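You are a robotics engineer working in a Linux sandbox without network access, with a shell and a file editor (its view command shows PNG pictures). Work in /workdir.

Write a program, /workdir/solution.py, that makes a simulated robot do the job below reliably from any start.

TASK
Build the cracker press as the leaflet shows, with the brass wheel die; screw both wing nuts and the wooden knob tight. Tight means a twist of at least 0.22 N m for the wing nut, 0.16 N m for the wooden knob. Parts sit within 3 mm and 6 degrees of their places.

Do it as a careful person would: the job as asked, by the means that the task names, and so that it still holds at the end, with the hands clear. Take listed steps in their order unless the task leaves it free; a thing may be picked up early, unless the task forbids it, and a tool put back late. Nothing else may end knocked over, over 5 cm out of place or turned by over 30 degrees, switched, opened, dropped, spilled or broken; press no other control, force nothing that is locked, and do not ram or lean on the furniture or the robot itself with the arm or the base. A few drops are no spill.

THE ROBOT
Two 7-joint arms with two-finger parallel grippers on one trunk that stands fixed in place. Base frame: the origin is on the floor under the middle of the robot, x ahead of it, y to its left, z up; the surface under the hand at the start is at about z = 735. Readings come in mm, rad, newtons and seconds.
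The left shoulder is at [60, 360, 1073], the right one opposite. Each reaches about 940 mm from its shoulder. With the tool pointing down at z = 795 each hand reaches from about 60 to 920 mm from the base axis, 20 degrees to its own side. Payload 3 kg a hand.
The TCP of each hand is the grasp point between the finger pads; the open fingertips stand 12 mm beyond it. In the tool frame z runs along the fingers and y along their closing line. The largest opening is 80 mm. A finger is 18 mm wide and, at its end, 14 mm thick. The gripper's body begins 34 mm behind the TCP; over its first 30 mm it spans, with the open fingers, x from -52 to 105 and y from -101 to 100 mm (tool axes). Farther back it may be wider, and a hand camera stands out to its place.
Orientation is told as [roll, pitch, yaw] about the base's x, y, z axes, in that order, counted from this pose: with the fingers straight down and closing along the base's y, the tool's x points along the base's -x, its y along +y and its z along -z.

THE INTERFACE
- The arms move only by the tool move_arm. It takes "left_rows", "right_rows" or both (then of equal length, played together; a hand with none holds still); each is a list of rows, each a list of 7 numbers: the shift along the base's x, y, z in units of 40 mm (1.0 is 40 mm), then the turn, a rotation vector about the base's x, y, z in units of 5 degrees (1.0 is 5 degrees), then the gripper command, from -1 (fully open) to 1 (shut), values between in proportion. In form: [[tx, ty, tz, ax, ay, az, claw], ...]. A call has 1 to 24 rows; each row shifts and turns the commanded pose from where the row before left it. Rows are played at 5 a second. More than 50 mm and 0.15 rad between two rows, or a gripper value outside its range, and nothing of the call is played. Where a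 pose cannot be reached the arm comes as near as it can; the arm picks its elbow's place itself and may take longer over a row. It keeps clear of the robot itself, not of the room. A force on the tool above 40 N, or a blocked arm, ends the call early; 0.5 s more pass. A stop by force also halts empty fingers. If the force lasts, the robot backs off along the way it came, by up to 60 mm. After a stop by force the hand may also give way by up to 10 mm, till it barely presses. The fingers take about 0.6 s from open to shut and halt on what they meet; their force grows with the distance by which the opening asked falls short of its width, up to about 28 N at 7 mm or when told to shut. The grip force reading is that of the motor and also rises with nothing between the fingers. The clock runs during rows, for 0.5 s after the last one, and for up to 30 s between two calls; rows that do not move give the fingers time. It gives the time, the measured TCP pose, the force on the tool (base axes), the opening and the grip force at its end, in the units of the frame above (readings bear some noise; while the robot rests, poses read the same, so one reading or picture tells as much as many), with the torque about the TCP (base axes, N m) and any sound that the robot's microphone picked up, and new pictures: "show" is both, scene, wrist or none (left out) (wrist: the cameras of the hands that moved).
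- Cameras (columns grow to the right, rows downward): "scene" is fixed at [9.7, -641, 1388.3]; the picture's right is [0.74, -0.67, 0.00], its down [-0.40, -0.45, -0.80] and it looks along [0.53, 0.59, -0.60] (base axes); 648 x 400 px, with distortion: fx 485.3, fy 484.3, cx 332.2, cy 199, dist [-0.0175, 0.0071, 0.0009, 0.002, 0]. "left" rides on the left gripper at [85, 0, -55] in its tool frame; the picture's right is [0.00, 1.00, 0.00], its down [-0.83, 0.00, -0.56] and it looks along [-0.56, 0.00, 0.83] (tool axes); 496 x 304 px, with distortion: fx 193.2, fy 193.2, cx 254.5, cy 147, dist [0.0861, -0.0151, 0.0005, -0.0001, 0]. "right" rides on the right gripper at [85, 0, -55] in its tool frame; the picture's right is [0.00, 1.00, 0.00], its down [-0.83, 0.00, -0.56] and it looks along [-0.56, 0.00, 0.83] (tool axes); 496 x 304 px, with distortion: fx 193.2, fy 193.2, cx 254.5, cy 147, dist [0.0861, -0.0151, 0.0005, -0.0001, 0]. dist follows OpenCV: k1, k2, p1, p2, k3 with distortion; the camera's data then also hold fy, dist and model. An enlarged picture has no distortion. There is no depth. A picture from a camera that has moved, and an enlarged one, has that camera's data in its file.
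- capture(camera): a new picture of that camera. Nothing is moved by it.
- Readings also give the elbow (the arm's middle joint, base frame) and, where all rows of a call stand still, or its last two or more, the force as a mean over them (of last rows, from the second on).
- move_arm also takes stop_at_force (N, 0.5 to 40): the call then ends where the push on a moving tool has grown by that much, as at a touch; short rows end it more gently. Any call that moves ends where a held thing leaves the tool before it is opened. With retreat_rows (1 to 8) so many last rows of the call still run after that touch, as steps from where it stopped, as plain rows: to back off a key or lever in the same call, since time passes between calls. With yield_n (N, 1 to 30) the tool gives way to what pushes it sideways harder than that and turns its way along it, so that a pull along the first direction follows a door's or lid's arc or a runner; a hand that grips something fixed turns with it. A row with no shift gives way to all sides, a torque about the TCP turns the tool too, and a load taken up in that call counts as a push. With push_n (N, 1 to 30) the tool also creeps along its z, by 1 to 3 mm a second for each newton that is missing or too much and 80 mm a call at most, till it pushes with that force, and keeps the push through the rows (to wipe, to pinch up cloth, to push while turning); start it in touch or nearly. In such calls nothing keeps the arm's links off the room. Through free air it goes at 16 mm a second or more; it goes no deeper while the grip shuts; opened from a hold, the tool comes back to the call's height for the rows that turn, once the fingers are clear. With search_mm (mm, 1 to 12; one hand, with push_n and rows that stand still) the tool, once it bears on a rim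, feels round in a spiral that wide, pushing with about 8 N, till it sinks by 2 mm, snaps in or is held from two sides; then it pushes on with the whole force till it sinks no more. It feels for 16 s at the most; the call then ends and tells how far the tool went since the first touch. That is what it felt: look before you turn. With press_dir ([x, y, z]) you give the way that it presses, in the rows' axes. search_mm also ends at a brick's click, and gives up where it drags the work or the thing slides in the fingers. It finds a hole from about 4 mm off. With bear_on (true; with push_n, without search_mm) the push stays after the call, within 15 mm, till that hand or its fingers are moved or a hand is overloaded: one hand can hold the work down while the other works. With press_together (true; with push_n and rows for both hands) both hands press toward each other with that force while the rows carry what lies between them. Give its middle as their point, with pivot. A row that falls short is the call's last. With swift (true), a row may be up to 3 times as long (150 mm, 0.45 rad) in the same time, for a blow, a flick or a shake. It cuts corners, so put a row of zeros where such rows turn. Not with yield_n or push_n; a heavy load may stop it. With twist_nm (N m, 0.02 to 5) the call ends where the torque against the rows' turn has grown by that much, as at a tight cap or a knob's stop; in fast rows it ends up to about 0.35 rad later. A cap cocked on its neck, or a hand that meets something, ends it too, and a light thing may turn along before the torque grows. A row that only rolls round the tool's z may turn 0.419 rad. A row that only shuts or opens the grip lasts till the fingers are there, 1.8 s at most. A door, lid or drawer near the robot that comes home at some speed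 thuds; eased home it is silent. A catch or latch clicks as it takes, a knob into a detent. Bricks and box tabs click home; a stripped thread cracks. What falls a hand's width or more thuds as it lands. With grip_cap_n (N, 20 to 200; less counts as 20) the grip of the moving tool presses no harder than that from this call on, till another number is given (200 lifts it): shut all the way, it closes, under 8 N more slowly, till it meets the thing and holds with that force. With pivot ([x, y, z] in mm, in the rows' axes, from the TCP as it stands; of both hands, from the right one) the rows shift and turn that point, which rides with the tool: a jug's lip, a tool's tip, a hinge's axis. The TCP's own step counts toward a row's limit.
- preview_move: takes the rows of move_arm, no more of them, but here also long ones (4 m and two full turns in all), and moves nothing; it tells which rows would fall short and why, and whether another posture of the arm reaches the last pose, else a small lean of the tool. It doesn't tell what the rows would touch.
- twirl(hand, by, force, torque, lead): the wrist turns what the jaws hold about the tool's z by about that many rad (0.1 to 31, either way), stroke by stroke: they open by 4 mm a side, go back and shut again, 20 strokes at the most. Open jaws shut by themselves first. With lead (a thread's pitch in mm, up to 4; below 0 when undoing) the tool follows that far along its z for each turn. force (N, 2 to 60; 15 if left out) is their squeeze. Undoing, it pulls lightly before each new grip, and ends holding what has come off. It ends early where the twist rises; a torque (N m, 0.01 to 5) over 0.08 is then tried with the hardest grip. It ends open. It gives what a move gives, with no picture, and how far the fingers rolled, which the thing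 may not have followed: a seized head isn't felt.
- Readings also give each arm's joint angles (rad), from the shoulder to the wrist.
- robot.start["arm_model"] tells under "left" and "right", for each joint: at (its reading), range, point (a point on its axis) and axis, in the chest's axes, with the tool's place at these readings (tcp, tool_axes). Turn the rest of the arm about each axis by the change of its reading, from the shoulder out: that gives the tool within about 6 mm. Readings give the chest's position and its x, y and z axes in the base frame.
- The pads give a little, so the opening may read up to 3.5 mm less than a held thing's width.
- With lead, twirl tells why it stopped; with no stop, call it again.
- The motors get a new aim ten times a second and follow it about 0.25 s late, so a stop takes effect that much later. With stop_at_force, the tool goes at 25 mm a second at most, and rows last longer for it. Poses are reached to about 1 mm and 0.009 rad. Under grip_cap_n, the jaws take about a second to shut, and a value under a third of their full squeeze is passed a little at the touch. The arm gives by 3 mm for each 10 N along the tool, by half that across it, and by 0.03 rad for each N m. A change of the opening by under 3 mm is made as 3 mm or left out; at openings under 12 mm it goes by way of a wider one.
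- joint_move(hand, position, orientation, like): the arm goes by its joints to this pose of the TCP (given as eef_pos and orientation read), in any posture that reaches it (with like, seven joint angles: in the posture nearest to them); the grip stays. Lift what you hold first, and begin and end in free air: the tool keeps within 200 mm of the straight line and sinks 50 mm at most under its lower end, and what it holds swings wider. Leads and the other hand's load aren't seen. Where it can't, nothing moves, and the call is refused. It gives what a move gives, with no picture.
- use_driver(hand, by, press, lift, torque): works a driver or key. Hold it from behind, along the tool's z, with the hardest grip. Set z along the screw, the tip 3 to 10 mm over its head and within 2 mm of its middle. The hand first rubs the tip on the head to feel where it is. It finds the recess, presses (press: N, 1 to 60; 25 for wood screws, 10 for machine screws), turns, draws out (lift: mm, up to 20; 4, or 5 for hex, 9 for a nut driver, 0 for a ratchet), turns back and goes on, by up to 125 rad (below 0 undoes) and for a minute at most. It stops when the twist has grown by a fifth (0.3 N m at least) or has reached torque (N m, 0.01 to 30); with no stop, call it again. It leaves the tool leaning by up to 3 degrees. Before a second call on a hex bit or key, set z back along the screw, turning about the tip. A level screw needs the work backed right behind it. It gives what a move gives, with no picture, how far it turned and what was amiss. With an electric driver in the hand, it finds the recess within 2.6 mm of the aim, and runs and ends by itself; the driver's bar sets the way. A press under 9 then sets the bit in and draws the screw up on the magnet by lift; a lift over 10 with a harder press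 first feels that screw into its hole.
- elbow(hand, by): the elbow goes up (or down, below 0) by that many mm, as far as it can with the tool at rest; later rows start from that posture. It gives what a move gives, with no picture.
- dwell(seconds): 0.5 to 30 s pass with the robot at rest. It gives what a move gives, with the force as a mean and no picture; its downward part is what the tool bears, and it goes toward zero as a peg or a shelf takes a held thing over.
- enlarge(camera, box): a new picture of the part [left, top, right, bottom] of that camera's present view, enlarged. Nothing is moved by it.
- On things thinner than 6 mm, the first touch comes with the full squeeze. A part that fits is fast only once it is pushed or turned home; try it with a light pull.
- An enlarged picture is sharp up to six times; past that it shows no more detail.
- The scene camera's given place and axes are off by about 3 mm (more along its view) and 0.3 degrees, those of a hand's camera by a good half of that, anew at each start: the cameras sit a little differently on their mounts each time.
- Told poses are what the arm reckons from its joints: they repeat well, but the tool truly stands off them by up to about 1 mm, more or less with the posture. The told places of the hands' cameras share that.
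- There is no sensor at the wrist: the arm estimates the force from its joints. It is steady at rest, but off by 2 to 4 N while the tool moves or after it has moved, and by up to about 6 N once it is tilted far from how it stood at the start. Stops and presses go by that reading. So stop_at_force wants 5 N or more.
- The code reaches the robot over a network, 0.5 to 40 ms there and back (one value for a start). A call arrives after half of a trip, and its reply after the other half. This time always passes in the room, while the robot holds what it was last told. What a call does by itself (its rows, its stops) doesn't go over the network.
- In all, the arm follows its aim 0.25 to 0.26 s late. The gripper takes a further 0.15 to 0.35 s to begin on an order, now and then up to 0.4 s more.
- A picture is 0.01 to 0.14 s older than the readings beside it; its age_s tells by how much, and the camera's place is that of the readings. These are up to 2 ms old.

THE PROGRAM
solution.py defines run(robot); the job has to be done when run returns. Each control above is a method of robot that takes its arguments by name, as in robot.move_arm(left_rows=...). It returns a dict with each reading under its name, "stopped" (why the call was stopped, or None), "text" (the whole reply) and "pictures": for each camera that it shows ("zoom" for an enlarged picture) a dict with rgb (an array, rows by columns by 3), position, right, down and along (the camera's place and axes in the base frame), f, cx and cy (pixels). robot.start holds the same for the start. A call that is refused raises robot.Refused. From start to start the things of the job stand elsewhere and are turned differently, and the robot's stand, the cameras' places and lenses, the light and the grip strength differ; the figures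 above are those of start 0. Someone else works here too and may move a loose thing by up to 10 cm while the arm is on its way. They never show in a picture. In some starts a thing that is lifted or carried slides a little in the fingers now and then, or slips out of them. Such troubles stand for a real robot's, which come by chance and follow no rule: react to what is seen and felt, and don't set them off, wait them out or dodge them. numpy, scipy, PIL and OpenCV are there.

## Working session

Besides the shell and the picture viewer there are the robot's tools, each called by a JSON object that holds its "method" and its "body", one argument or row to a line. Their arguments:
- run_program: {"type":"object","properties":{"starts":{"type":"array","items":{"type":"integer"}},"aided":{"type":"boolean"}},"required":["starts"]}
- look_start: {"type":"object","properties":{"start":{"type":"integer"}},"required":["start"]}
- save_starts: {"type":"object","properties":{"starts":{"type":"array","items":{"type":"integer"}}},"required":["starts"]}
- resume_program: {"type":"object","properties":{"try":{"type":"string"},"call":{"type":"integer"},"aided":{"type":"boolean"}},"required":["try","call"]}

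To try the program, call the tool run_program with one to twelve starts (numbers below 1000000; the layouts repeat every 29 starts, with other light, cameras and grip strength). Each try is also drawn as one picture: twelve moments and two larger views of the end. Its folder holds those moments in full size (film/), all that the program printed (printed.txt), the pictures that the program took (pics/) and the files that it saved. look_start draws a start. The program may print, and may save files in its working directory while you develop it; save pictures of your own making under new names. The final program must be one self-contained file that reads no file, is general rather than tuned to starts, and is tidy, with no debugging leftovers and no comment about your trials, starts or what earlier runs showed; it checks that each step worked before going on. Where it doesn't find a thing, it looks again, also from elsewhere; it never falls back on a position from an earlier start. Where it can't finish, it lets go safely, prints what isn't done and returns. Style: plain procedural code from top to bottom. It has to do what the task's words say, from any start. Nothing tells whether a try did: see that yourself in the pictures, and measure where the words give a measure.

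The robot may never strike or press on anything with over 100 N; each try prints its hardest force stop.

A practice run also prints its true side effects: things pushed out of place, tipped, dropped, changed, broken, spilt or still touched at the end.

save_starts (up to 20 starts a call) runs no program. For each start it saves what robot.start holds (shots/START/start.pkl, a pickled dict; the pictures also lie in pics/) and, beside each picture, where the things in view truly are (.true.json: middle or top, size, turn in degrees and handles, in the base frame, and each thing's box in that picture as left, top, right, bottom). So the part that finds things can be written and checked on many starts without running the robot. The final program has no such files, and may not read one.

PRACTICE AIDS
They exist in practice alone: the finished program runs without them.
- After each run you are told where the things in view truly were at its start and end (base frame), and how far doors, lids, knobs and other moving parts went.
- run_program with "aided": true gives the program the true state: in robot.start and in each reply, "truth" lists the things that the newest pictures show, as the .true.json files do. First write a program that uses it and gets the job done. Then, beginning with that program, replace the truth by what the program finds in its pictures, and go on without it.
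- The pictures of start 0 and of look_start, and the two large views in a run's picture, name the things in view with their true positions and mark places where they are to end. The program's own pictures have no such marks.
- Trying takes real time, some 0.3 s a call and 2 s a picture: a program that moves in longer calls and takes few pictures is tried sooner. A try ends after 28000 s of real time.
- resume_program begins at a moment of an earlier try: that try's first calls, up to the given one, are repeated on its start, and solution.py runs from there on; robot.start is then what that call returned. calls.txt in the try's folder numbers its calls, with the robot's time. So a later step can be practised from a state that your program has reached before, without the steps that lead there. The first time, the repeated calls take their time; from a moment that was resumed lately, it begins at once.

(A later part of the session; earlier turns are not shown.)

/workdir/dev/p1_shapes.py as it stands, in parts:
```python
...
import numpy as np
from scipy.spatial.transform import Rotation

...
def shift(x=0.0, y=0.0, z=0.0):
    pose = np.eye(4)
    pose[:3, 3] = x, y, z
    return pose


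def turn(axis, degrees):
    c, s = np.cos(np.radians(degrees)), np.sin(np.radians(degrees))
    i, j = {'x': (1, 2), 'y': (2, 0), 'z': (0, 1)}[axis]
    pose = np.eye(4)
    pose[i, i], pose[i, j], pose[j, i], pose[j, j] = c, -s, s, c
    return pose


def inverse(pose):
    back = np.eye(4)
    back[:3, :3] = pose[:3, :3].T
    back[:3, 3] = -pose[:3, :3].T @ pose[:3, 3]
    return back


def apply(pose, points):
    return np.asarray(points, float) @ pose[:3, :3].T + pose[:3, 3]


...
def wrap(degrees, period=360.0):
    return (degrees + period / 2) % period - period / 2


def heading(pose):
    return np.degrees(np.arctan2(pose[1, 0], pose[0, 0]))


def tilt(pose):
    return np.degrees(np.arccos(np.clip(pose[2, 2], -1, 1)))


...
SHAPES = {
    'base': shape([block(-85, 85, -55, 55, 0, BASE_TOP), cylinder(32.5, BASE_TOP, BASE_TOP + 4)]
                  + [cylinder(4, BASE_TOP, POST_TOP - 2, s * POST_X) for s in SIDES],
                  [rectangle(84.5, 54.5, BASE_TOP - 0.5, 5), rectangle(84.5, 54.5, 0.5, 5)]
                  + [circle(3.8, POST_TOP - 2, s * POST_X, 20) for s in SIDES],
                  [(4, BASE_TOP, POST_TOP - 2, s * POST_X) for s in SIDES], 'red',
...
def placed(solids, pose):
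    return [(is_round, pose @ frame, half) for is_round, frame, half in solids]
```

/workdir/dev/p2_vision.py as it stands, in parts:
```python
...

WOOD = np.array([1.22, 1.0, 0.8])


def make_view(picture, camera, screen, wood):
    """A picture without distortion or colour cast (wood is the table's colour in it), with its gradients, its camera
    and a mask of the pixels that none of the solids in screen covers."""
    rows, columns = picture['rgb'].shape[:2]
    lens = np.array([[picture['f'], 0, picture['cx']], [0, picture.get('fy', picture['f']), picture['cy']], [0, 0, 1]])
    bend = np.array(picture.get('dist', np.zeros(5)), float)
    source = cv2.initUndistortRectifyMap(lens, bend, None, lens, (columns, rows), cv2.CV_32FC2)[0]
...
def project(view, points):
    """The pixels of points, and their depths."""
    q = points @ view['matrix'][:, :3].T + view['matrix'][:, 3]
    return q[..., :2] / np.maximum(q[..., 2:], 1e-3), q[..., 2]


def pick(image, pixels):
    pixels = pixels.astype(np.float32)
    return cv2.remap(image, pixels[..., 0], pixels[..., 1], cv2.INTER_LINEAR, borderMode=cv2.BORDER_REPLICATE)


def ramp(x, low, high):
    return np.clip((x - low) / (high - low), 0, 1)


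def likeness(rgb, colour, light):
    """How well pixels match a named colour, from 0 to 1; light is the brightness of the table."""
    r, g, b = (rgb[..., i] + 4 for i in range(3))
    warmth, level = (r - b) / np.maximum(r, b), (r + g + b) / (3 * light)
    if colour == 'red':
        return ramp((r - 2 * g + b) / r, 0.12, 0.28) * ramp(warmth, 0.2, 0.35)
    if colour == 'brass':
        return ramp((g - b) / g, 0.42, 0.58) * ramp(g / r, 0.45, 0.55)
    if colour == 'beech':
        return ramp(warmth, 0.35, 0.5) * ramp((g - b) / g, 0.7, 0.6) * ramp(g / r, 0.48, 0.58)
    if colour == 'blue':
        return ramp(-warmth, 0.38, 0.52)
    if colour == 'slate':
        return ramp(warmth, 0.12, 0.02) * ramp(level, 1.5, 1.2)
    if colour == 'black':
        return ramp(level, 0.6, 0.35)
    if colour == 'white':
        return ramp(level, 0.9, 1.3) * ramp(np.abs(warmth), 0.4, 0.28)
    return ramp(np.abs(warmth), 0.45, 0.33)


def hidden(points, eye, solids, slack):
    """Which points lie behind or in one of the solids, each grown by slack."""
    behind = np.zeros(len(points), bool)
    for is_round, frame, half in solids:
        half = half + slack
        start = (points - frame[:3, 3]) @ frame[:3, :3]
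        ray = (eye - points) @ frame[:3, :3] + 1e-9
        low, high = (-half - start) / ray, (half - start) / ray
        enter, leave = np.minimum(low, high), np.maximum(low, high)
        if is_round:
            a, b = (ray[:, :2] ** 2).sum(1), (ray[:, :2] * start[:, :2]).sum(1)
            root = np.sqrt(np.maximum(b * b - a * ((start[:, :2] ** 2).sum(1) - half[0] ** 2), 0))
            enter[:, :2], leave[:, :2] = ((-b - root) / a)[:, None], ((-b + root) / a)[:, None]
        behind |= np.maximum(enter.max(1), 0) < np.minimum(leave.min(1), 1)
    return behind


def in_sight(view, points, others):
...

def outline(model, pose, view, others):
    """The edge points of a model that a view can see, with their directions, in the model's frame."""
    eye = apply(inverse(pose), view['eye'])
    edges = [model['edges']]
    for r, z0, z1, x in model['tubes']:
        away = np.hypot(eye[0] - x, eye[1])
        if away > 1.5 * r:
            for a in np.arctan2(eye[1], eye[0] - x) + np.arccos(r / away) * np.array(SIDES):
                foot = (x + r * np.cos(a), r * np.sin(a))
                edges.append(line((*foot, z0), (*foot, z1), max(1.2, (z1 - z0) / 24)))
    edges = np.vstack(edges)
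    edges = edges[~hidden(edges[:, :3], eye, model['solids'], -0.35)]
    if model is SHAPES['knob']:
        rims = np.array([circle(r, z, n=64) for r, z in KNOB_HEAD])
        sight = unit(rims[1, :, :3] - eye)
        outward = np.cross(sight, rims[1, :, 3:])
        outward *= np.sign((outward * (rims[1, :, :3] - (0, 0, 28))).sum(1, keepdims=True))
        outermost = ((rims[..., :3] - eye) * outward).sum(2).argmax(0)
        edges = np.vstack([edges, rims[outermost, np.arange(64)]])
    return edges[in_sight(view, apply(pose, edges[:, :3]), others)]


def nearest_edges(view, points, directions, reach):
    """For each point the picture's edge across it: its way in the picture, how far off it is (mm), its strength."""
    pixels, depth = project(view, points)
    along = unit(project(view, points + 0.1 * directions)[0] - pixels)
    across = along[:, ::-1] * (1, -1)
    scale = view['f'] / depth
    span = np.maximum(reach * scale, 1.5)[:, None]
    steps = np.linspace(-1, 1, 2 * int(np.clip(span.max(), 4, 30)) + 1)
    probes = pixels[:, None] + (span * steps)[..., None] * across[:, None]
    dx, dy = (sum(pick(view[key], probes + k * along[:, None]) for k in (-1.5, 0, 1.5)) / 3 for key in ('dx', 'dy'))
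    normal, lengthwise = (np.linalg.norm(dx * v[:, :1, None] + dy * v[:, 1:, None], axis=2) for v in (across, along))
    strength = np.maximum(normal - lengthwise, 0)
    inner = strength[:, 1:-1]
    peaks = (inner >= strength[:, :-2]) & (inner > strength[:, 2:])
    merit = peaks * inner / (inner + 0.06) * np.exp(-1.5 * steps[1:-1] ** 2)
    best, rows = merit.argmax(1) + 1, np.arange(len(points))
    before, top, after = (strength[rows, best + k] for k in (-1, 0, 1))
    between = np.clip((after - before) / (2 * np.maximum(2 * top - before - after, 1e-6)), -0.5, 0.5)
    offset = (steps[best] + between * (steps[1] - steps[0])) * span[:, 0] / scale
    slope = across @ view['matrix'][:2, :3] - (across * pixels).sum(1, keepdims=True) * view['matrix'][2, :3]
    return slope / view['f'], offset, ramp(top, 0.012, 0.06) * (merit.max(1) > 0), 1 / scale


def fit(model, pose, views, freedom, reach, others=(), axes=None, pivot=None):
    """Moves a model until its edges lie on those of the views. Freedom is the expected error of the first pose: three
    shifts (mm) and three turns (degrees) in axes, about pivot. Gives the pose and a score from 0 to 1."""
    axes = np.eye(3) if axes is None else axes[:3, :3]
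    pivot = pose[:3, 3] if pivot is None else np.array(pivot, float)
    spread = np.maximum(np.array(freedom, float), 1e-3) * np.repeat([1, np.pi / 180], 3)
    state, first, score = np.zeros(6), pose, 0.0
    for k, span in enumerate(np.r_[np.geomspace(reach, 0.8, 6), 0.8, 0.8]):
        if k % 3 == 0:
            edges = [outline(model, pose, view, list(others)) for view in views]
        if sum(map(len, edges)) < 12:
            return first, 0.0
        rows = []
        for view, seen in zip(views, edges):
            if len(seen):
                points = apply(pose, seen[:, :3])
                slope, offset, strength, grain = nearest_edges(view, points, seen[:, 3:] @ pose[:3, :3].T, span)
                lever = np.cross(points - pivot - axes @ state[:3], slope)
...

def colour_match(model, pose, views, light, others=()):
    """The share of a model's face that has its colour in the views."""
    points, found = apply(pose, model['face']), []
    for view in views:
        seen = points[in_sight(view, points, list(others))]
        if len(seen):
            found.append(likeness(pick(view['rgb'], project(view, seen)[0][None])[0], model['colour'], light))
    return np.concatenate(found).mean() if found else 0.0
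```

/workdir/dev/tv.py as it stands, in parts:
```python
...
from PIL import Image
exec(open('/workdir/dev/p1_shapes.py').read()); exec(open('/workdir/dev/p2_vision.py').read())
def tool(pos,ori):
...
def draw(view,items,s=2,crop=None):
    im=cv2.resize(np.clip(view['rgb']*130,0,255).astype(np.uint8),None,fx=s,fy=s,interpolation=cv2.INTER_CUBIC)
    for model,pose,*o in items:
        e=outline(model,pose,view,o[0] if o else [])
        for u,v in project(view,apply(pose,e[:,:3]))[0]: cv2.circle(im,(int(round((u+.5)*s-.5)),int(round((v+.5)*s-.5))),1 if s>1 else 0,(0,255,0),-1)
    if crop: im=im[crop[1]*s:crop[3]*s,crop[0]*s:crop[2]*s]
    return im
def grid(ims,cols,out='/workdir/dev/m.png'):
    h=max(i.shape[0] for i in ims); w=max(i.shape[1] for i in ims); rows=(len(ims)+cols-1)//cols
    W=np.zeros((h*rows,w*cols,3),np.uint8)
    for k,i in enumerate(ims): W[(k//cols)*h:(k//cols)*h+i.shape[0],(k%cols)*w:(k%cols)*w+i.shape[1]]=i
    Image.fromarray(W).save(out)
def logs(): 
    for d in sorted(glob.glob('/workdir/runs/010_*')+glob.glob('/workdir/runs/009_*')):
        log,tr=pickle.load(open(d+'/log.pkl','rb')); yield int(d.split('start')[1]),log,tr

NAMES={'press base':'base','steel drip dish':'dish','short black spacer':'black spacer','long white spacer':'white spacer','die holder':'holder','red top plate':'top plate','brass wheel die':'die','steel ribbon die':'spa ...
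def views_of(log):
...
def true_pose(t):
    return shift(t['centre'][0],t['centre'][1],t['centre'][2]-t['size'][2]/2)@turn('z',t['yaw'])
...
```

View /workdir/dev/m.png

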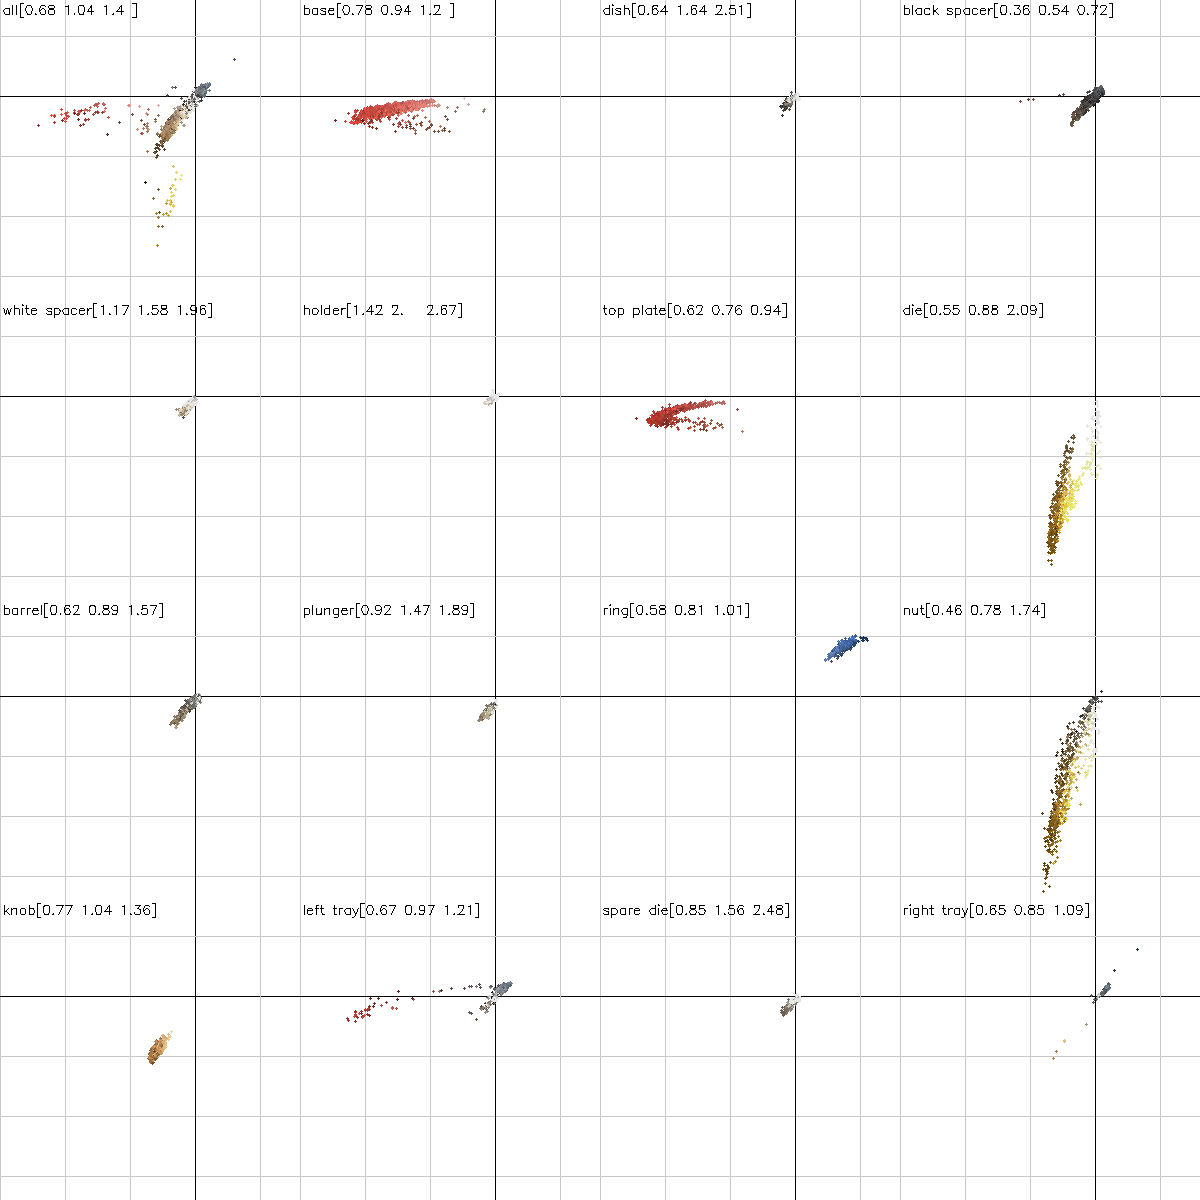

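```bash
cd /workdir/dev; python - <<'E'
s=open('p2_vision.py').read()
a=s.index("def likeness"); b=s.index("def hidden")
s=s[:a]+'''def likeness(rgb, colour):
    """How well pixels match a named colour, from 0 to 1."""
    r, g, b = (np.log(rgb[..., i] + 0.04) for i in range(3))
    match = 1.0
    for value, (low, high), soft in zip((r - b, 2 * g - r - b, rgb.mean(-1)), COLOURS[colour], (0.12, 0.15, 0.3)):
        match = match * ramp(value, low - soft, low) * ramp(value, high + soft, high)
    return match


'''+s[b:]
s=s.replace("WOOD = np.array([1.22, 1.0, 0.8])\n","""WOOD = np.array([1.22, 1.0, 0.8])
# Each colour's range of warmth, of yellowness and of brightness, with the table's wood at 0.4, 0 and 1.
COLOURS = {'red': ((0.35, 9), (-9, -0.3), (0, 9)), 'brass': ((0.3, 9), (0.32, 9), (0, 9)),
           'beech': ((0.6, 0.95), (0.03, 0.22), (0.5, 9)), 'blue': ((-9, -0.45), (-9, 9), (0, 9)),
           'slate': ((-0.3, -0.07), (-0.1, 0.1), (0, 9)), 'black': ((-0.1, 0.4), (-0.1, 0.1), (0, 0.5)),
           'white': ((0.0, 0.28), (-0.1, 0.1), (1.1, 9)), 'steel': ((0.02, 0.25), (-0.1, 0.1), (0, 9))}
CELL = 2.5
WORK_AREA = (290, 960, -560, 520)
""")
a=s.index("def colour_match")
s=s[:a]+'''def colour_match(model, pose, views, others=()):
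    """How well the places of a model's face have its colour in the views, from 0 to 1."""
    points, found = apply(pose, model['face']), []
    for view in views:
        seen = points[in_sight(view, points, list(others))]
        if len(seen):
            found.append(likeness(pick(view['rgb'], project(view, seen)[0][None])[0], model['colour']))
    return np.concatenate(found).mean() if found else 0.0


def from_above(views, height, colour, area):
    """The views laid on a level plane and averaged: maps of a colour and of the edges' directions (angle doubled)."""
    x, y = np.meshgrid(np.arange(*area[:2], CELL), np.arange(*area[2:], CELL), indexing='ij')
    cells = np.stack([x, y, np.full_like(x, height)], -1).astype(np.float32)
    maps, total = 0.0, 0.05
    for view in views:
        pixels, depth = project(view, cells)
        pixels = np.clip(pixels, -9, 9999)
        clear = cv2.erode(pick(view['clear'], pixels), np.ones((3, 3), np.uint8)) * (depth > 20)
        weight = clear * np.minimum(view['f'] * CELL / np.maximum(depth, 20), 1.5) ** 3
        rgb = pick(view['rgb'], pixels)
        gx, gy = cv2.Sobel(rgb, -1, 0, 1) / 8, cv2.Sobel(rgb, -1, 1, 0) / 8
        energy = (gx * gx + gy * gy).sum(2) + 0.004
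        layers = [likeness(rgb, colour), (gx * gx - gy * gy).sum(2) / energy, (2 * gx * gy).sum(2) / energy]
        maps, total = maps + weight * np.array(layers), total + weight
    return cells, (maps / total).astype(np.float32)


def stencil(points, values):
    """Values at level places as a square kernel of map cells."""
    cells = np.round(points[:, :2] / CELL).astype(int)
    n = np.abs(cells).max()
    kernel = np.zeros((2 * n + 1, 2 * n + 1), np.float32)
    np.add.at(kernel, tuple((cells + n).T), values / len(points))
    return kernel


def candidates(model, rest, views, area, count):
    """The poses where the views look most like the top of a model that rests so at the origin."""
    face = apply(rest, model['face'])
    edges = outline(model, inverse(rest)[:3, :3] @ (0, 0, 2000))
    points, directions = apply(rest, edges[:, :3]), edges[:, 3:] @ rest[:3, :3].T
    height = np.median(face[:, 2])
    near = (np.abs(points[:, 2] - height) < 9) & (np.abs(directions[:, 2]) < 0.5)
    points, normals = points[near], np.arctan2(directions[near, 0], -directions[near, 1])
    cells, (colour, *field) = from_above(views, height, model['colour'], area)
    period = model['period'] if tilt(rest) < 45 else 360
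    yaws = np.arange(0, max(period, 1), np.clip(400 / np.abs(points[:, :2]).max(), 2, 30))
    scores = []
    for yaw in yaws:
        doubled = 2 * (normals + np.radians(yaw))
        edge = sum(cv2.filter2D(layer, -1, stencil(apply(turn('z', yaw), points), part(doubled)))
                   for layer, part in zip(field, (np.cos, np.sin)))
        tint = cv2.filter2D(colour, -1, stencil(apply(turn('z', yaw), face), np.ones(len(face))))
        scores.append(tint * (np.maximum(edge, 0) + (0.02 if model['colour'] in ('steel', 'white') else 0.3)))
    best, found = np.max(scores, 0), []
    for _ in range(count):
        i, j = np.unravel_index(best.argmax(), best.shape)
        if best[i, j] > 0.02:
            found.append(shift(*cells[i, j, :2]) @ turn('z', yaws[np.argmax([s[i, j] for s in scores])]) @ rest)
        best[np.hypot(*(cells[..., :2] - cells[i, j, :2]).T).T < 0.7 * np.abs(points[:, :2]).max() + 8] = 0
    return found
'''
s=s.replace('''def outline(model, pose, view, others):
    """The edge points of a model that a view can see, with their directions, in the model's frame."""
    eye = apply(inverse(pose), view['eye'])
''','''def outline(model, eye):
    """The edge points of a model that an eye can see, with their directions, all in the model's frame."""
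''')
s=s.replace('''    return edges[in_sight(view, apply(pose, edges[:, :3]), others)]
''','''    return edges


def seen_outline(model, pose, view, others):
    edges = outline(model, apply(inverse(pose), view['eye']))
    return edges[in_sight(view, apply(pose, edges[:, :3]), others)]
''')
s=s.replace("edges = [outline(model, pose, view, list(others)) for view in views]","edges = [seen_outline(model, pose, view, list(others)) for view in views]")
s=s.replace("ramp(top, 0.012, 0.06)","ramp(top, 0.012, 0.06)")
open('p2_vision.py','w').write(s)
s=open('tv.py').read().replace("e=outline(","e=seen_outline("); open('tv.py','w').write(s)
E
cat > t.py <<'E'
from tv import *
REST={'holder':747,'die':747,'spare die':747,'top plate':743,'base':735,'left tray':735,'right tray':735}
res={}
for s,log,tr in logs():
    V=views_of(log); t0=time.time()
    for k in ['base','dish','black spacer','white spacer','holder','top plate','die','spare die','barrel','plunger','ring','knob','nut','left tray','right tray']:
        m=SHAPES[k]; T=[t for t in tr if NAMES[t['name']]==k]
        C=candidates(m,shift(z=REST.get(k,739)),V,WORK_AREA,5)
        F=[fit(m,c,V,[5,5,5,4*(k in('holder','top plate')),4*(k in('holder','top plate')),6],6) for c in C]
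        S=[sc*colour_match(m,P,V) for P,sc in F]
        good=[any(np.hypot(*(P[:2,3]-t['centre'][:2]))<12 for t in T) for P,sc in F]
        err=[round(min(np.linalg.norm(P[:3,3]-true_pose(t)[:3,3]) for t in T),1) for (P,sc),g in zip(F,good) if g]
        res.setdefault(k,[]).append('%d:%s/%s%s'%(s,','.join('%.2f'%x for x,g in zip(S,good) if g),'%.2f'%max([x for x,g in zip(S,good) if not g],default=0),'' if sum(good)>=len(T) else '!!')+' e'+','.join(map(str,err)))
    print(s,round(time.time()-t0,1),end='; ')
for k,v in res.items(): print('\n',k,' '.join(v))
E
python t.py
```

```text
Traceback (most recent call last):
  File "/workdir/dev/t.py", line 8, in <module>
    C=candidates(m,shift(z=REST.get(k,739)),V,WORK_AREA,5)
  File "<string>", line 211, in candidates
ValueError: zero-size array to reduction operation maximum which has no identity
```

```bash
cd /workdir/dev; python - <<'E'
from tv import *
for k,m in SHAPES.items():
    e=outline(m,np.array([0,0,2000.])); print(k,len(e),np.median(m['face'][:,2]),np.unique(e[:,2].round())[-5:])
E
```

```text
base 136 15.0 [164. 171. 178. 185. 189.]
dish 144 18.0 [ 0. 18.]
black spacer 128 46.0 [ 0. 46.]
white spacer 80 90.0 [90.]
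holder 228 8.0 [ 8. 25.]
die 96 10.0 [ 0. 10.]
spare die 96 10.0 [ 0. 10.]
barrel 80 80.0 [80.]
plunger 188 14.0 [113. 119. 125. 128. 139.]
top plate 194 12.0 [ 0. 12.]
nut 144 9.333333333333332 [17. 18. 19. 20. 21.]
ring 128 14.0 [ 0. 14.]
knob 64 39.0 [32.]
left tray 106 6.0 [12.]
right tray 106 6.0 [12.]
leaflet 126 3.570343273808502 [233. 240. 247. 254. 262.]
```

```bash
cd /workdir/dev; sed -n 205,213p p2_vision.py; python - <<'E'
from tv import *
for k,m in SHAPES.items():
    rest=shift(z=739); face = apply(rest, m['face'])
    edges = outline(m, inverse(rest)[:3, :3] @ (0, 0, 2000))
    points, directions = apply(rest, edges[:, :3]), edges[:, 3:] @ rest[:3, :3].T
    height = np.median(face[:, 2])
    near = (np.abs(points[:, 2] - height) < 9) & (np.abs(directions[:, 2]) < 0.5); print(k,near.sum(),end='; ')
E
```

```text
    points, directions = apply(rest, edges[:, :3]), edges[:, 3:] @ rest[:3, :3].T
    height = np.median(face[:, 2])
    near = (np.abs(points[:, 2] - height) < 9) & (np.abs(directions[:, 2]) < 0.5)
    points, normals = points[near], np.arctan2(directions[near, 0], -directions[near, 1])
    cells, (colour, *field) = from_above(views, height, model['colour'], area)
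    period = model['period'] if tilt(rest) < 45 else 360
    yaws = np.arange(0, max(period, 1), np.clip(400 / np.abs(points[:, :2]).max(), 2, 30))
    scores = []
    for yaw in yaws:
base 0; dish 96; black spacer 80; white spacer 80; holder 132; die 64; spare die 64; barrel 80; plunger 48; top plate 148; nut 44; ring 80; knob 64; left tray 106; right tray 106; leaflet 52; 
```

```bash
cd /workdir/dev; sed -i 's/rectangle(84.5, 54.5, BASE_TOP - 0.5, 5), rectangle(84.5, 54.5, 0.5, 5)/rectangle(85, 55, BASE_TOP, 5), rectangle(85, 55, 0, 5)/' p1_shapes.py; python t.py
```

```text
12 20.6; 2 20.2; 5 19.5; 7 20.7; 0 15.5; 1 15.3; 10 15.3; 14 17.0; 16 15.5; 17 14.3; 18 16.0; 19 17.8; 3 17.9; 4 17.9; 6 16.1; 9 14.4; 
 base 12:0.68/0.21 e0.4 2:0.56/0.13 e1.8 5:0.60/0.13 e3.3 7:0.64/0.17 e1.4 0:0.68/0.14 e1.9 1:0.52/0.16 e1.0 10:0.61/0.15 e2.8 14:0.73/0.15 e1.8 16:0.66/0.13 e1.7 17:0.63/0.12 e4.7 18:0.68/0.19 e3.0 19:0.71/0.14 e2.3 3:0.65/0.21 e0.4 4:0.77/0.18 e2.3 6:0.64/0.14 e2.1 9:0.64/0.15 e1.3

 dish 12:0.62/0.40 e3.6 2:0.52/0.34 e2.4 5:0.56/0.49 e2.8 7:0.63/0.36 e2.0 0:0.63/0.39 e1.9 1:0.49/0.35 e2.2 10:0.61/0.36 e2.4 14:0.63/0.41 e2.6 16:0.64/0.49 e6.4 17:0.41/0.32 e4.7 18:0.59/0.49 e0.9 19:0.72/0.33 e1.5 3:0.64/0.35 e3.5 4:0.70/0.49 e1.7 6:0.60/0.36 e1.8 9:0.38/0.29 e4.9

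 black spacer 12:0.51,0.33/0.11 e0.9,2.6 2:0.57,0.53/0.18 e1.1,2.5 5:0.67,0.65/0.19 e2.4,1.5 7:0.51,0.27/0.14 e2.0,1.8 0:0.37,0.31/0.13 e1.0,0.7 1:0.37,0.34,0.32/0.16 e2.6,9.6,4.7 10:0.48,0.37/0.12 e1.7,2.1 14:0.54,0.47/0.13 e2.6,2.0 16:0.34,0.21/0.44 e2.4,3.7 17:0.39,0.41/0.32 e3.1,3.1 18:0.46,0.33/0.10 e1.9,2.2 19:0.33,0.38/0.09 e2.6,2.7 3:0.40,0.40/0.22 e2.6,2.1 4:0.46,0.48/0.14 e0.4,1.1 6:0.50,0.43/0.14 e2.5,2.0 9:0.45,0.42/0.24 e2.1,1.7

 white spacer 12:0.69,0.61/0.23 e1.3,0.9 2:0.49,0.43/0.22 e2.9,2.2 5:0.76,0.74/0.22 e1.7,2.0 7:0.73,0.69/0.26 e1.5,1.5 0:0.71,0.73/0.24 e0.6,0.6 1:0.58,0.56/0.25 e3.1,2.8 10:0.72,0.71/0.29 e1.8,1.7 14:0.73,0.66/0.29 e1.6,1.7 16:0.73,0.72/0.22 e0.9,1.0 17:0.65,0.67/0.22 e1.5,1.5 18:0.68,0.66/0.19 e1.2,1.5 19:0.70,0.62/0.25 e0.9,0.6 3:0.65,0.61/0.21 e1.3,1.8 4:0.69,0.63/0.24 e1.8,1.6 6:0.68,0.66/0.28 e0.7,0.7 9:0.70,0.76/0.30 e0.8,0.8

 holder 12:0.66/0.21 e1.3 2:0.62/0.18 e2.5 5:0.63/0.30 e3.0 7:0.65/0.24 e2.2 0:0.57/0.24 e0.4 1:0.58/0.19 e1.7 10:0.69/0.43 e1.6 14:0.69/0.26 e1.1 16:0.69/0.15 e0.9 17:0.50/0.23 e2.1 18:0.68/0.25 e1.1 19:0.56/0.26 e1.1 3:0.65/0.26 e1.9 4:0.73/0.28 e1.2 6:0.66/0.26 e0.5 9:0.47/0.22 e0.8

 top plate 12:0.72/0.25 e1.6 2:0.54/0.24 e3.2 5:0.82/0.33 e2.1 7:0.74/0.29 e2.0 0:0.55/0.31 e2.8 1:0.64/0.28 e3.8 10:0.71/0.31 e2.0 14:0.74/0.32 e2.1 16:0.83/0.34 e1.0 17:0.78/0.31 e2.1 18:0.71/0.28 e2.6 19:0.80/0.31 e1.0 3:0.72/0.30 e1.5 4:0.58/0.29 e6.0 6:0.82/0.27 e0.7 9:0.87/0.29 e1.4

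 die 12:0.73/0.07 e3.6 2:0.63/0.07 e2.6 5:0.72/0.11 e3.3 7:0.78/0.10 e1.4 0:0.82/0.11 e0.1 1:0.67/0.18 e1.0 10:0.65/0.14 e2.0 14:0.70/0.06 e2.9 16:0.61/0.14 e2.5 17:0.49/0.08 e0.8 18:0.71/0.06 e1.9 19:0.75/0.12 e1.5 3:0.66/0.11 e3.0 4:0.75/0.10 e1.1 6:0.70/0.12 e2.2 9:0.66/0.10 e2.1

 spare die 12:/0.63 e 2:0.54/0.43 e3.5 5:0.59/0.62 e3.4 7:/0.61 e 0:/0.67 e 1:0.66/0.55 e0.9 10:/0.67 e 14:0.67/0.80 e1.8 16:/0.71 e 17:/0.69 e 18:0.67/0.54 e0.9 19:0.61/0.53 e0.8 3:0.67/0.67 e3.9 4:0.66/0.74 e1.0 6:0.63/0.58 e1.7 9:/0.71 e

 barrel 12:0.32/0.19 e4.6 2:0.31/0.21 e3.0 5:0.52/0.23 e1.5 7:0.45/0.18 e1.0 0:0.59/0.22 e1.3 1:0.53/0.20 e2.0 10:0.49/0.18 e2.0 14:0.50/0.23 e1.8 16:0.59/0.55 e1.6 17:0.42/0.26 e1.1 18:0.52/0.22 e0.4 19:0.46/0.22 e1.4 3:0.58/0.23 e2.5 4:0.48/0.18 e1.1 6:0.41/0.23 e1.1 9:0.51/0.25 e2.0

 plunger 12:0.57/0.17 e1.4 2:0.45/0.20 e2.0 5:0.51/0.22 e2.9 7:0.59/0.20 e1.5 0:0.54/0.18 e1.5 1:0.58/0.22 e2.2 10:0.56/0.17 e2.4 14:0.43/0.20 e2.0 16:0.53/0.28 e2.5 17:0.39/0.27 e1.7 18:0.55/0.16 e0.6 19:0.58/0.21 e1.9 3:/0.22!! e 4:0.47/0.22 e3.3 6:0.51/0.22 e1.4 9:0.53/0.26 e2.6

 ring 12:0.73/0.07 e1.9 2:0.73/0.06 e2.0 5:0.86/0.09 e3.0 7:0.87/0.07 e0.6 0:0.86/0.08 e0.7 1:0.80/0.08 e3.2 10:0.86/0.07 e1.8 14:0.82/0.03 e1.8 16:0.85/0.13 e1.4 17:0.73/0.04 e1.3 18:0.87/0.03 e1.1 19:0.84/0.04 e1.8 3:0.83/0.04 e1.3 4:0.81/0.04 e2.2 6:0.80/0.06 e0.8 9:0.82/0.06 e3.4

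 knob 12:0.34/0.12 e2.3 2:0.46/0.13 e2.2 5:0.78/0.13 e2.4 7:0.54/0.16 e1.4 0:0.69/0.22 e1.1 1:0.60/0.15 e1.5 10:0.74/0.14 e1.7 14:0.48/0.12 e1.6 16:0.69/0.12 e1.9 17:0.64/0.07 e1.6 18:0.76/0.12 e0.8 19:0.52/0.16 e1.5 3:0.62/0.16 e3.1 4:0.57/0.17 e2.8 6:0.60/0.15 e1.1 9:0.70/0.08 e3.3

 nut 12:/0.21!! e 2:0.29,0.27/0.26 e10.2,1.5 5:0.28/0.33!! e5.4 7:0.23/0.29!! e7.5 0:0.43,0.20/0.31 e0.4,6.0 1:0.24,0.22/0.38 e9.9,5.4 10:0.48,0.21/0.38 e1.3,6.5 14:0.20/0.24!! e12.8 16:0.55,0.28/0.30 e2.1,6.1 17:0.14,0.20/0.18 e8.9,4.9 18:0.22/0.29!! e10.7 19:0.15/0.28!! e9.6 3:0.21/0.30!! e10.6 4:0.20,0.28/0.29 e7.8,11.6 6:0.19,0.28/0.28 e3.3,1.6 9:0.60/0.29!! e2.7

 left tray 12:0.55/0.39 e4.5 2:/0.47 e 5:/0.47 e 7:0.46/0.41 e3.3 0:0.37/0.55 e1.6 1:/0.51 e 10:/0.52 e 14:/0.52 e 16:0.50/0.48 e4.9 17:0.48/0.47 e3.1 18:/0.50 e 19:/0.51 e 3:/0.53 e 4:/0.46 e 6:/0.46 e 9:0.63/0.49 e4.5

 right tray 12:/0.55 e 2:/0.47 e 5:/0.47 e 7:/0.46 e 0:/0.55 e 1:/0.51 e 10:0.52/0.45 e4.5 14:/0.52 e 16:/0.50 e 17:/0.48 e 18:/0.50 e 19:/0.51 e 3:/0.53 e 4:/0.46 e 6:/0.46 e 9:/0.63 e
```

```bash
cd /workdir/dev
python - <<'E'
s=open('p2_vision.py').read()
s=s.replace('''def candidates(model, rest, views, area, count):
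    """The poses where the views look most like the top of a model that rests so at the origin."""''','''def candidates(model, rest, views, area, taken, count):
    """The poses, away from the points taken, where the views look most like the top of a model that rests so."""''')
s=s.replace('''    best, found = np.max(scores, 0), []
''','''    best, found = np.max(scores, 0), []
    if len(taken):
        best[cKDTree(taken[:, :2]).query(cells[..., :2], distance_upper_bound=8)[0] < 8] = 0
''')
s+='''

def freedom_of(kind, pose, slack):
    """How far a resting thing's pose may be off, in its level axes, if its place is known to within slack."""
    lying = tilt(pose) > 45
    sway = 5 if kind in ('holder', 'top plate') else 0
    return [slack, slack, min(slack, 5), sway, 12 if lying else sway, 2 * slack * (lying or SHAPES[kind]['period'] > 0)]


def match(kind, pose, views, slack, others):
    """Fits a resting thing to the views. Gives its pose and a score from edges and colour."""
    model = SHAPES[kind]
    pose, score = fit(model, pose, views, freedom_of(kind, pose, slack), slack, others, turn('z', heading(pose)),
                      middle(kind, pose))
    return pose, score * colour_match(model, pose, views, others)


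def find(kind, rests, views, area, known):
    """The best pose for a kind of thing that is none of the known things, with its score."""
    others = solids_of(known)
    taken = points_of([thing for thing in known if 'tray' not in thing['kind'] or 'tray' in kind])
    found = [match(kind, pose, views, 6, others)
             for rest in rests for pose in candidates(SHAPES[kind], rest, views, area, taken, 4)]
    return max(found, key=lambda result: result[1], default=(None, 0.0))
'''
open('p2_vision.py','w').write(s)
s=open('p1_shapes.py').read()
s=s.replace("from scipy.spatial.transform","from scipy.spatial import cKDTree\nfrom scipy.spatial.transform")
s+='''

def solids_of(things):
    return [solid for thing in things for solid in placed(SHAPES[thing['kind']]['solids'], thing['pose'])]


def points_of(things):
    return np.vstack([np.zeros((0, 3))] + [apply(thing['pose'], SHAPES[thing['kind']]['skin']) for thing in things])


def height_of(kind):
    return SHAPES[kind]['skin'][:, 2].max()


def middle(kind, pose):
    return apply(pose, (0, 0, height_of(kind) / 2))


def resting(kind, lean, floor):
    """The pose of a thing that is tipped by lean about its x, with its middle over the origin, on a floor."""
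    pose = turn('x', lean) @ shift(z=-height_of(kind) / 2)
    return shift(z=floor - apply(pose, SHAPES[kind]['skin'])[:, 2].min()) @ pose
'''
open('p1_shapes.py','w').write(s)
E
cat > t.py <<'E'
from tv import *
REST={'holder':747,'die':747,'spare die':747,'top plate':743,'base':735,'left tray':735,'right tray':735,'leaflet':735}
res={};ims=[]
for s,log,tr in logs():
    V=views_of(log); t0=time.time(); known=[]
    for k in ['leaflet','base','ring','die','top plate','holder','knob','white spacer','white spacer','plunger','barrel','dish','spare die','black spacer','black spacer','nut','nut','left tray','right tray']:
        T=[t for t in tr if NAMES[t['name']]==k]
        area=(290,960,0,520) if k=='left tray' else (290,960,-560,0) if k=='right tray' else WORK_AREA
        P,sc=find(k,[resting(k,a,REST.get(k,739)) for a in ((0,90) if k=='nut' else (0,))],V,area,known)
        if P is None: res.setdefault(k,[]).append('%d:NONE'%s); continue
        known.append(dict(kind=k,pose=P))
        e=min([np.linalg.norm(middle(k,P)[:2]-t['centre'][:2]) for t in T],default=-1)
        ex=''
        if k=='nut': t=min(T,key=lambda t:np.linalg.norm(middle(k,P)[:2]-t['centre'][:2])); ex='(%d,%d;%d)'%(tilt(P),t['tilt'],wrap(heading(P)-t['yaw'],180))
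        if k=='leaflet': ex=str(P[:3,3].round())+'%d'%heading(P)
        res.setdefault(k,[]).append('%d:%.2f/%.0f%s'%(s,sc,e,ex))
    print(s,round(time.time()-t0,1),end='; ')
    if s in (0,3,7,16): ims+=[draw(V[i],[(SHAPES[t['kind']],t['pose']) for t in known],2) for i in (4,)]
for k,v in res.items(): print('\n',k,' '.join(v),end='')
grid(ims,2)
E
python t.py
```

```text
12 35.8; 2 34.2; 5 33.5; 7 34.8; 0 30.0; 1 26.5; 10 29.8; 14 27.6; 16 24.0; 17 26.6; 18 27.0; 19 28.9; 3 30.9; 4 31.3; 6 26.5; 9 29.5; 
 leaflet 12:0.55/-1[918.  19. 741.]-12 2:0.64/-1[ 918. -109.  736.]3 5:0.77/-1[355. -21. 734.]179 7:0.62/-1[ 872. -107.  737.]1 0:0.62/-1[ 775. -115.  741.]-11 1:0.55/-1[ 775. -123.  736.]-2 10:0.84/-1[355. 517. 735.]179 14:0.73/-1[849. -55. 739.]0 16:0.80/-1[721. -45. 739.]-4 17:0.84/-1[745.  17. 741.]-1 18:0.64/-1[850. -97. 739.]0 19:0.81/-1[849. -58. 740.]3 3:0.57/-1[867.  38. 732.]0 4:0.90/-1[911.  23. 740.]1 6:0.81/-1[846. -95. 740.]3 9:0.77/-1[747.  35. 738.]-2
 base 12:0.68/0 2:0.56/1 5:0.60/2 7:0.64/1 0:0.68/0 1:0.52/1 10:0.61/2 14:0.73/1 16:0.66/1 17:0.63/1 18:0.68/1 19:0.71/1 3:0.65/0 4:0.76/1 6:0.64/0 9:0.64/1
 ring 12:0.73/2 2:0.73/1 5:0.86/3 7:0.87/0 0:0.86/1 1:0.80/1 10:0.86/2 14:0.82/2 16:0.85/1 17:0.73/1 18:0.87/1 19:0.84/1 3:0.84/1 4:0.81/1 6:0.80/1 9:0.82/3
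 die 12:0.73/1 2:0.63/1 5:0.73/3 7:0.78/1 0:0.82/0 1:0.67/0 10:0.65/2 14:0.70/2 16:0.61/2 17:0.49/0 18:0.71/0 19:0.75/2 3:0.66/1 4:0.75/1 6:0.70/1 9:0.66/2
 top plate 12:0.72/1 2:0.54/3 5:0.82/2 7:0.75/2 0:0.56/1 1:0.64/3 10:0.72/1 14:0.74/1 16:0.83/0 17:0.79/2 18:0.71/2 19:0.80/0 3:0.72/1 4:0.59/6 6:0.83/1 9:0.88/1
 holder 12:0.66/1 2:0.62/2 5:0.63/2 7:0.66/2 0:0.57/0 1:0.58/2 10:0.69/2 14:0.69/1 16:0.69/0 17:0.50/2 18:0.68/1 19:0.56/1 3:0.65/2 4:0.73/1 6:0.66/0 9:0.47/1
 knob 12:0.38/1 2:0.46/1 5:0.78/2 7:0.54/1 0:0.69/1 1:0.60/0 10:0.74/2 14:0.48/2 16:0.69/2 17:0.64/2 18:0.76/1 19:0.52/1 3:0.62/2 4:0.57/2 6:0.60/1 9:0.70/3
 white spacer 12:0.69/1 12:0.63/0 2:0.48/3 2:0.44/2 5:0.78/2 5:0.75/2 7:0.72/1 7:0.72/2 0:0.73/0 0:0.71/1 1:0.57/2 1:0.56/2 10:0.72/2 10:0.73/2 14:0.73/1 14:0.68/1 16:0.73/1 16:0.72/1 17:0.67/1 17:0.65/1 18:0.70/1 18:0.68/1 19:0.71/1 19:0.64/1 3:0.65/1 3:0.65/2 4:0.69/2 4:0.66/2 6:0.68/1 6:0.68/1 9:0.76/1 9:0.72/1
 plunger 12:0.57/1 2:0.49/2 5:0.57/2 7:0.59/0 0:0.54/0 1:0.59/1 10:0.55/2 14:0.43/2 16:0.60/2 17:0.39/1 18:0.58/0 19:0.60/1 3:0.34/1 4:0.48/2 6:0.53/1 9:0.53/2
 barrel 12:0.32/2 2:0.31/2 5:0.52/1 7:0.45/1 0:0.59/1 1:0.54/1 10:0.50/2 14:0.50/1 16:0.59/1 17:0.42/1 18:0.52/0 19:0.46/1 3:0.58/1 4:0.48/1 6:0.41/1 9:0.51/2
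 dish 12:0.62/1 2:0.52/2 5:0.56/2 7:0.63/1 0:0.63/0 1:0.49/2 10:0.61/2 14:0.64/1 16:0.64/1 17:0.41/2 18:0.59/1 19:0.73/0 3:0.64/2 4:0.70/1 6:0.60/2 9:0.38/2
 spare die 12:0.57/-1 2:0.54/1 5:0.61/3 7:0.61/-1 0:0.67/-1 1:0.66/1 10:0.67/-1 14:0.67/2 16:0.71/-1 17:0.69/-1 18:0.67/1 19:0.62/1 3:0.67/0 4:0.66/1 6:0.69/1 9:0.71/-1
 black spacer 12:0.50/1 12:0.33/2 2:0.57/1 2:0.53/2 5:0.67/2 5:0.64/1 7:0.51/1 7:0.27/2 0:0.37/0 0:0.31/1 1:0.36/2 1:0.34/9 10:0.49/2 10:0.48/1 14:0.53/1 14:0.47/1 16:0.45/13 16:0.22/0 17:0.41/2 17:0.40/2 18:0.47/1 18:0.33/1 19:0.38/0 19:0.33/1 3:0.41/2 3:0.40/2 4:0.48/1 4:0.46/0 6:0.50/1 6:0.43/1 9:0.45/1 9:0.42/0
 nut 12:0.49/1(89,90;0) 12:0.48/1(89,90;0) 2:0.49/2(90,90;0) 2:0.39/0(0,0;0) 5:0.63/2(90,90;1) 5:0.55/1(89,90;0) 7:0.68/1(89,90;0) 7:0.68/1(89,90;0) 0:0.64/1(90,90;0) 0:0.44/0(0,0;-2) 1:0.66/0(90,90;0) 1:0.45/1(89,90;0) 10:0.66/1(90,90;0) 10:0.49/1(0,0;0) 14:0.58/2(89,90;0) 14:0.13/2(0,0;0) 16:0.70/2(89,90;-1) 16:0.56/1(0,0;0) 17:0.74/1(90,90;0) 17:0.53/1(90,90;-1) 18:0.49/0(89,90;0) 18:0.21/2(0,0;-3) 19:0.60/1(89,90;0) 19:0.48/2(90,90;3) 3:0.59/1(89,90;1) 3:0.53/1(89,90;0) 4:0.66/2(90,90;0) 4:0.52/2(90,90;-3) 6:0.66/1(90,90;1) 6:0.61/1(89,90;-1) 9:0.60/3(0,0;-5) 9:0.28/2(0,0;1)
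 left tray 12:0.38/15 2:0.39/-1 5:0.59/-1 7:0.37/6 0:0.36/15 1:0.25/-1 10:0.35/-1 14:0.40/-1 16:0.36/11 17:0.27/18 18:0.31/-1 19:0.30/-1 3:0.27/-1 4:0.41/-1 6:0.28/-1 9:0.74/1
 right tray 12:0.41/-1 2:0.38/-1 5:0.44/-1 7:0.38/-1 0:0.46/-1 1:0.44/-1 10:0.46/6 14:0.35/-1 16:0.32/-1 17:0.49/-1 18:0.35/-1 19:0.40/-1 3:0.42/-1 4:0.33/-1 6:0.32/-1 9:0.35/-1
```

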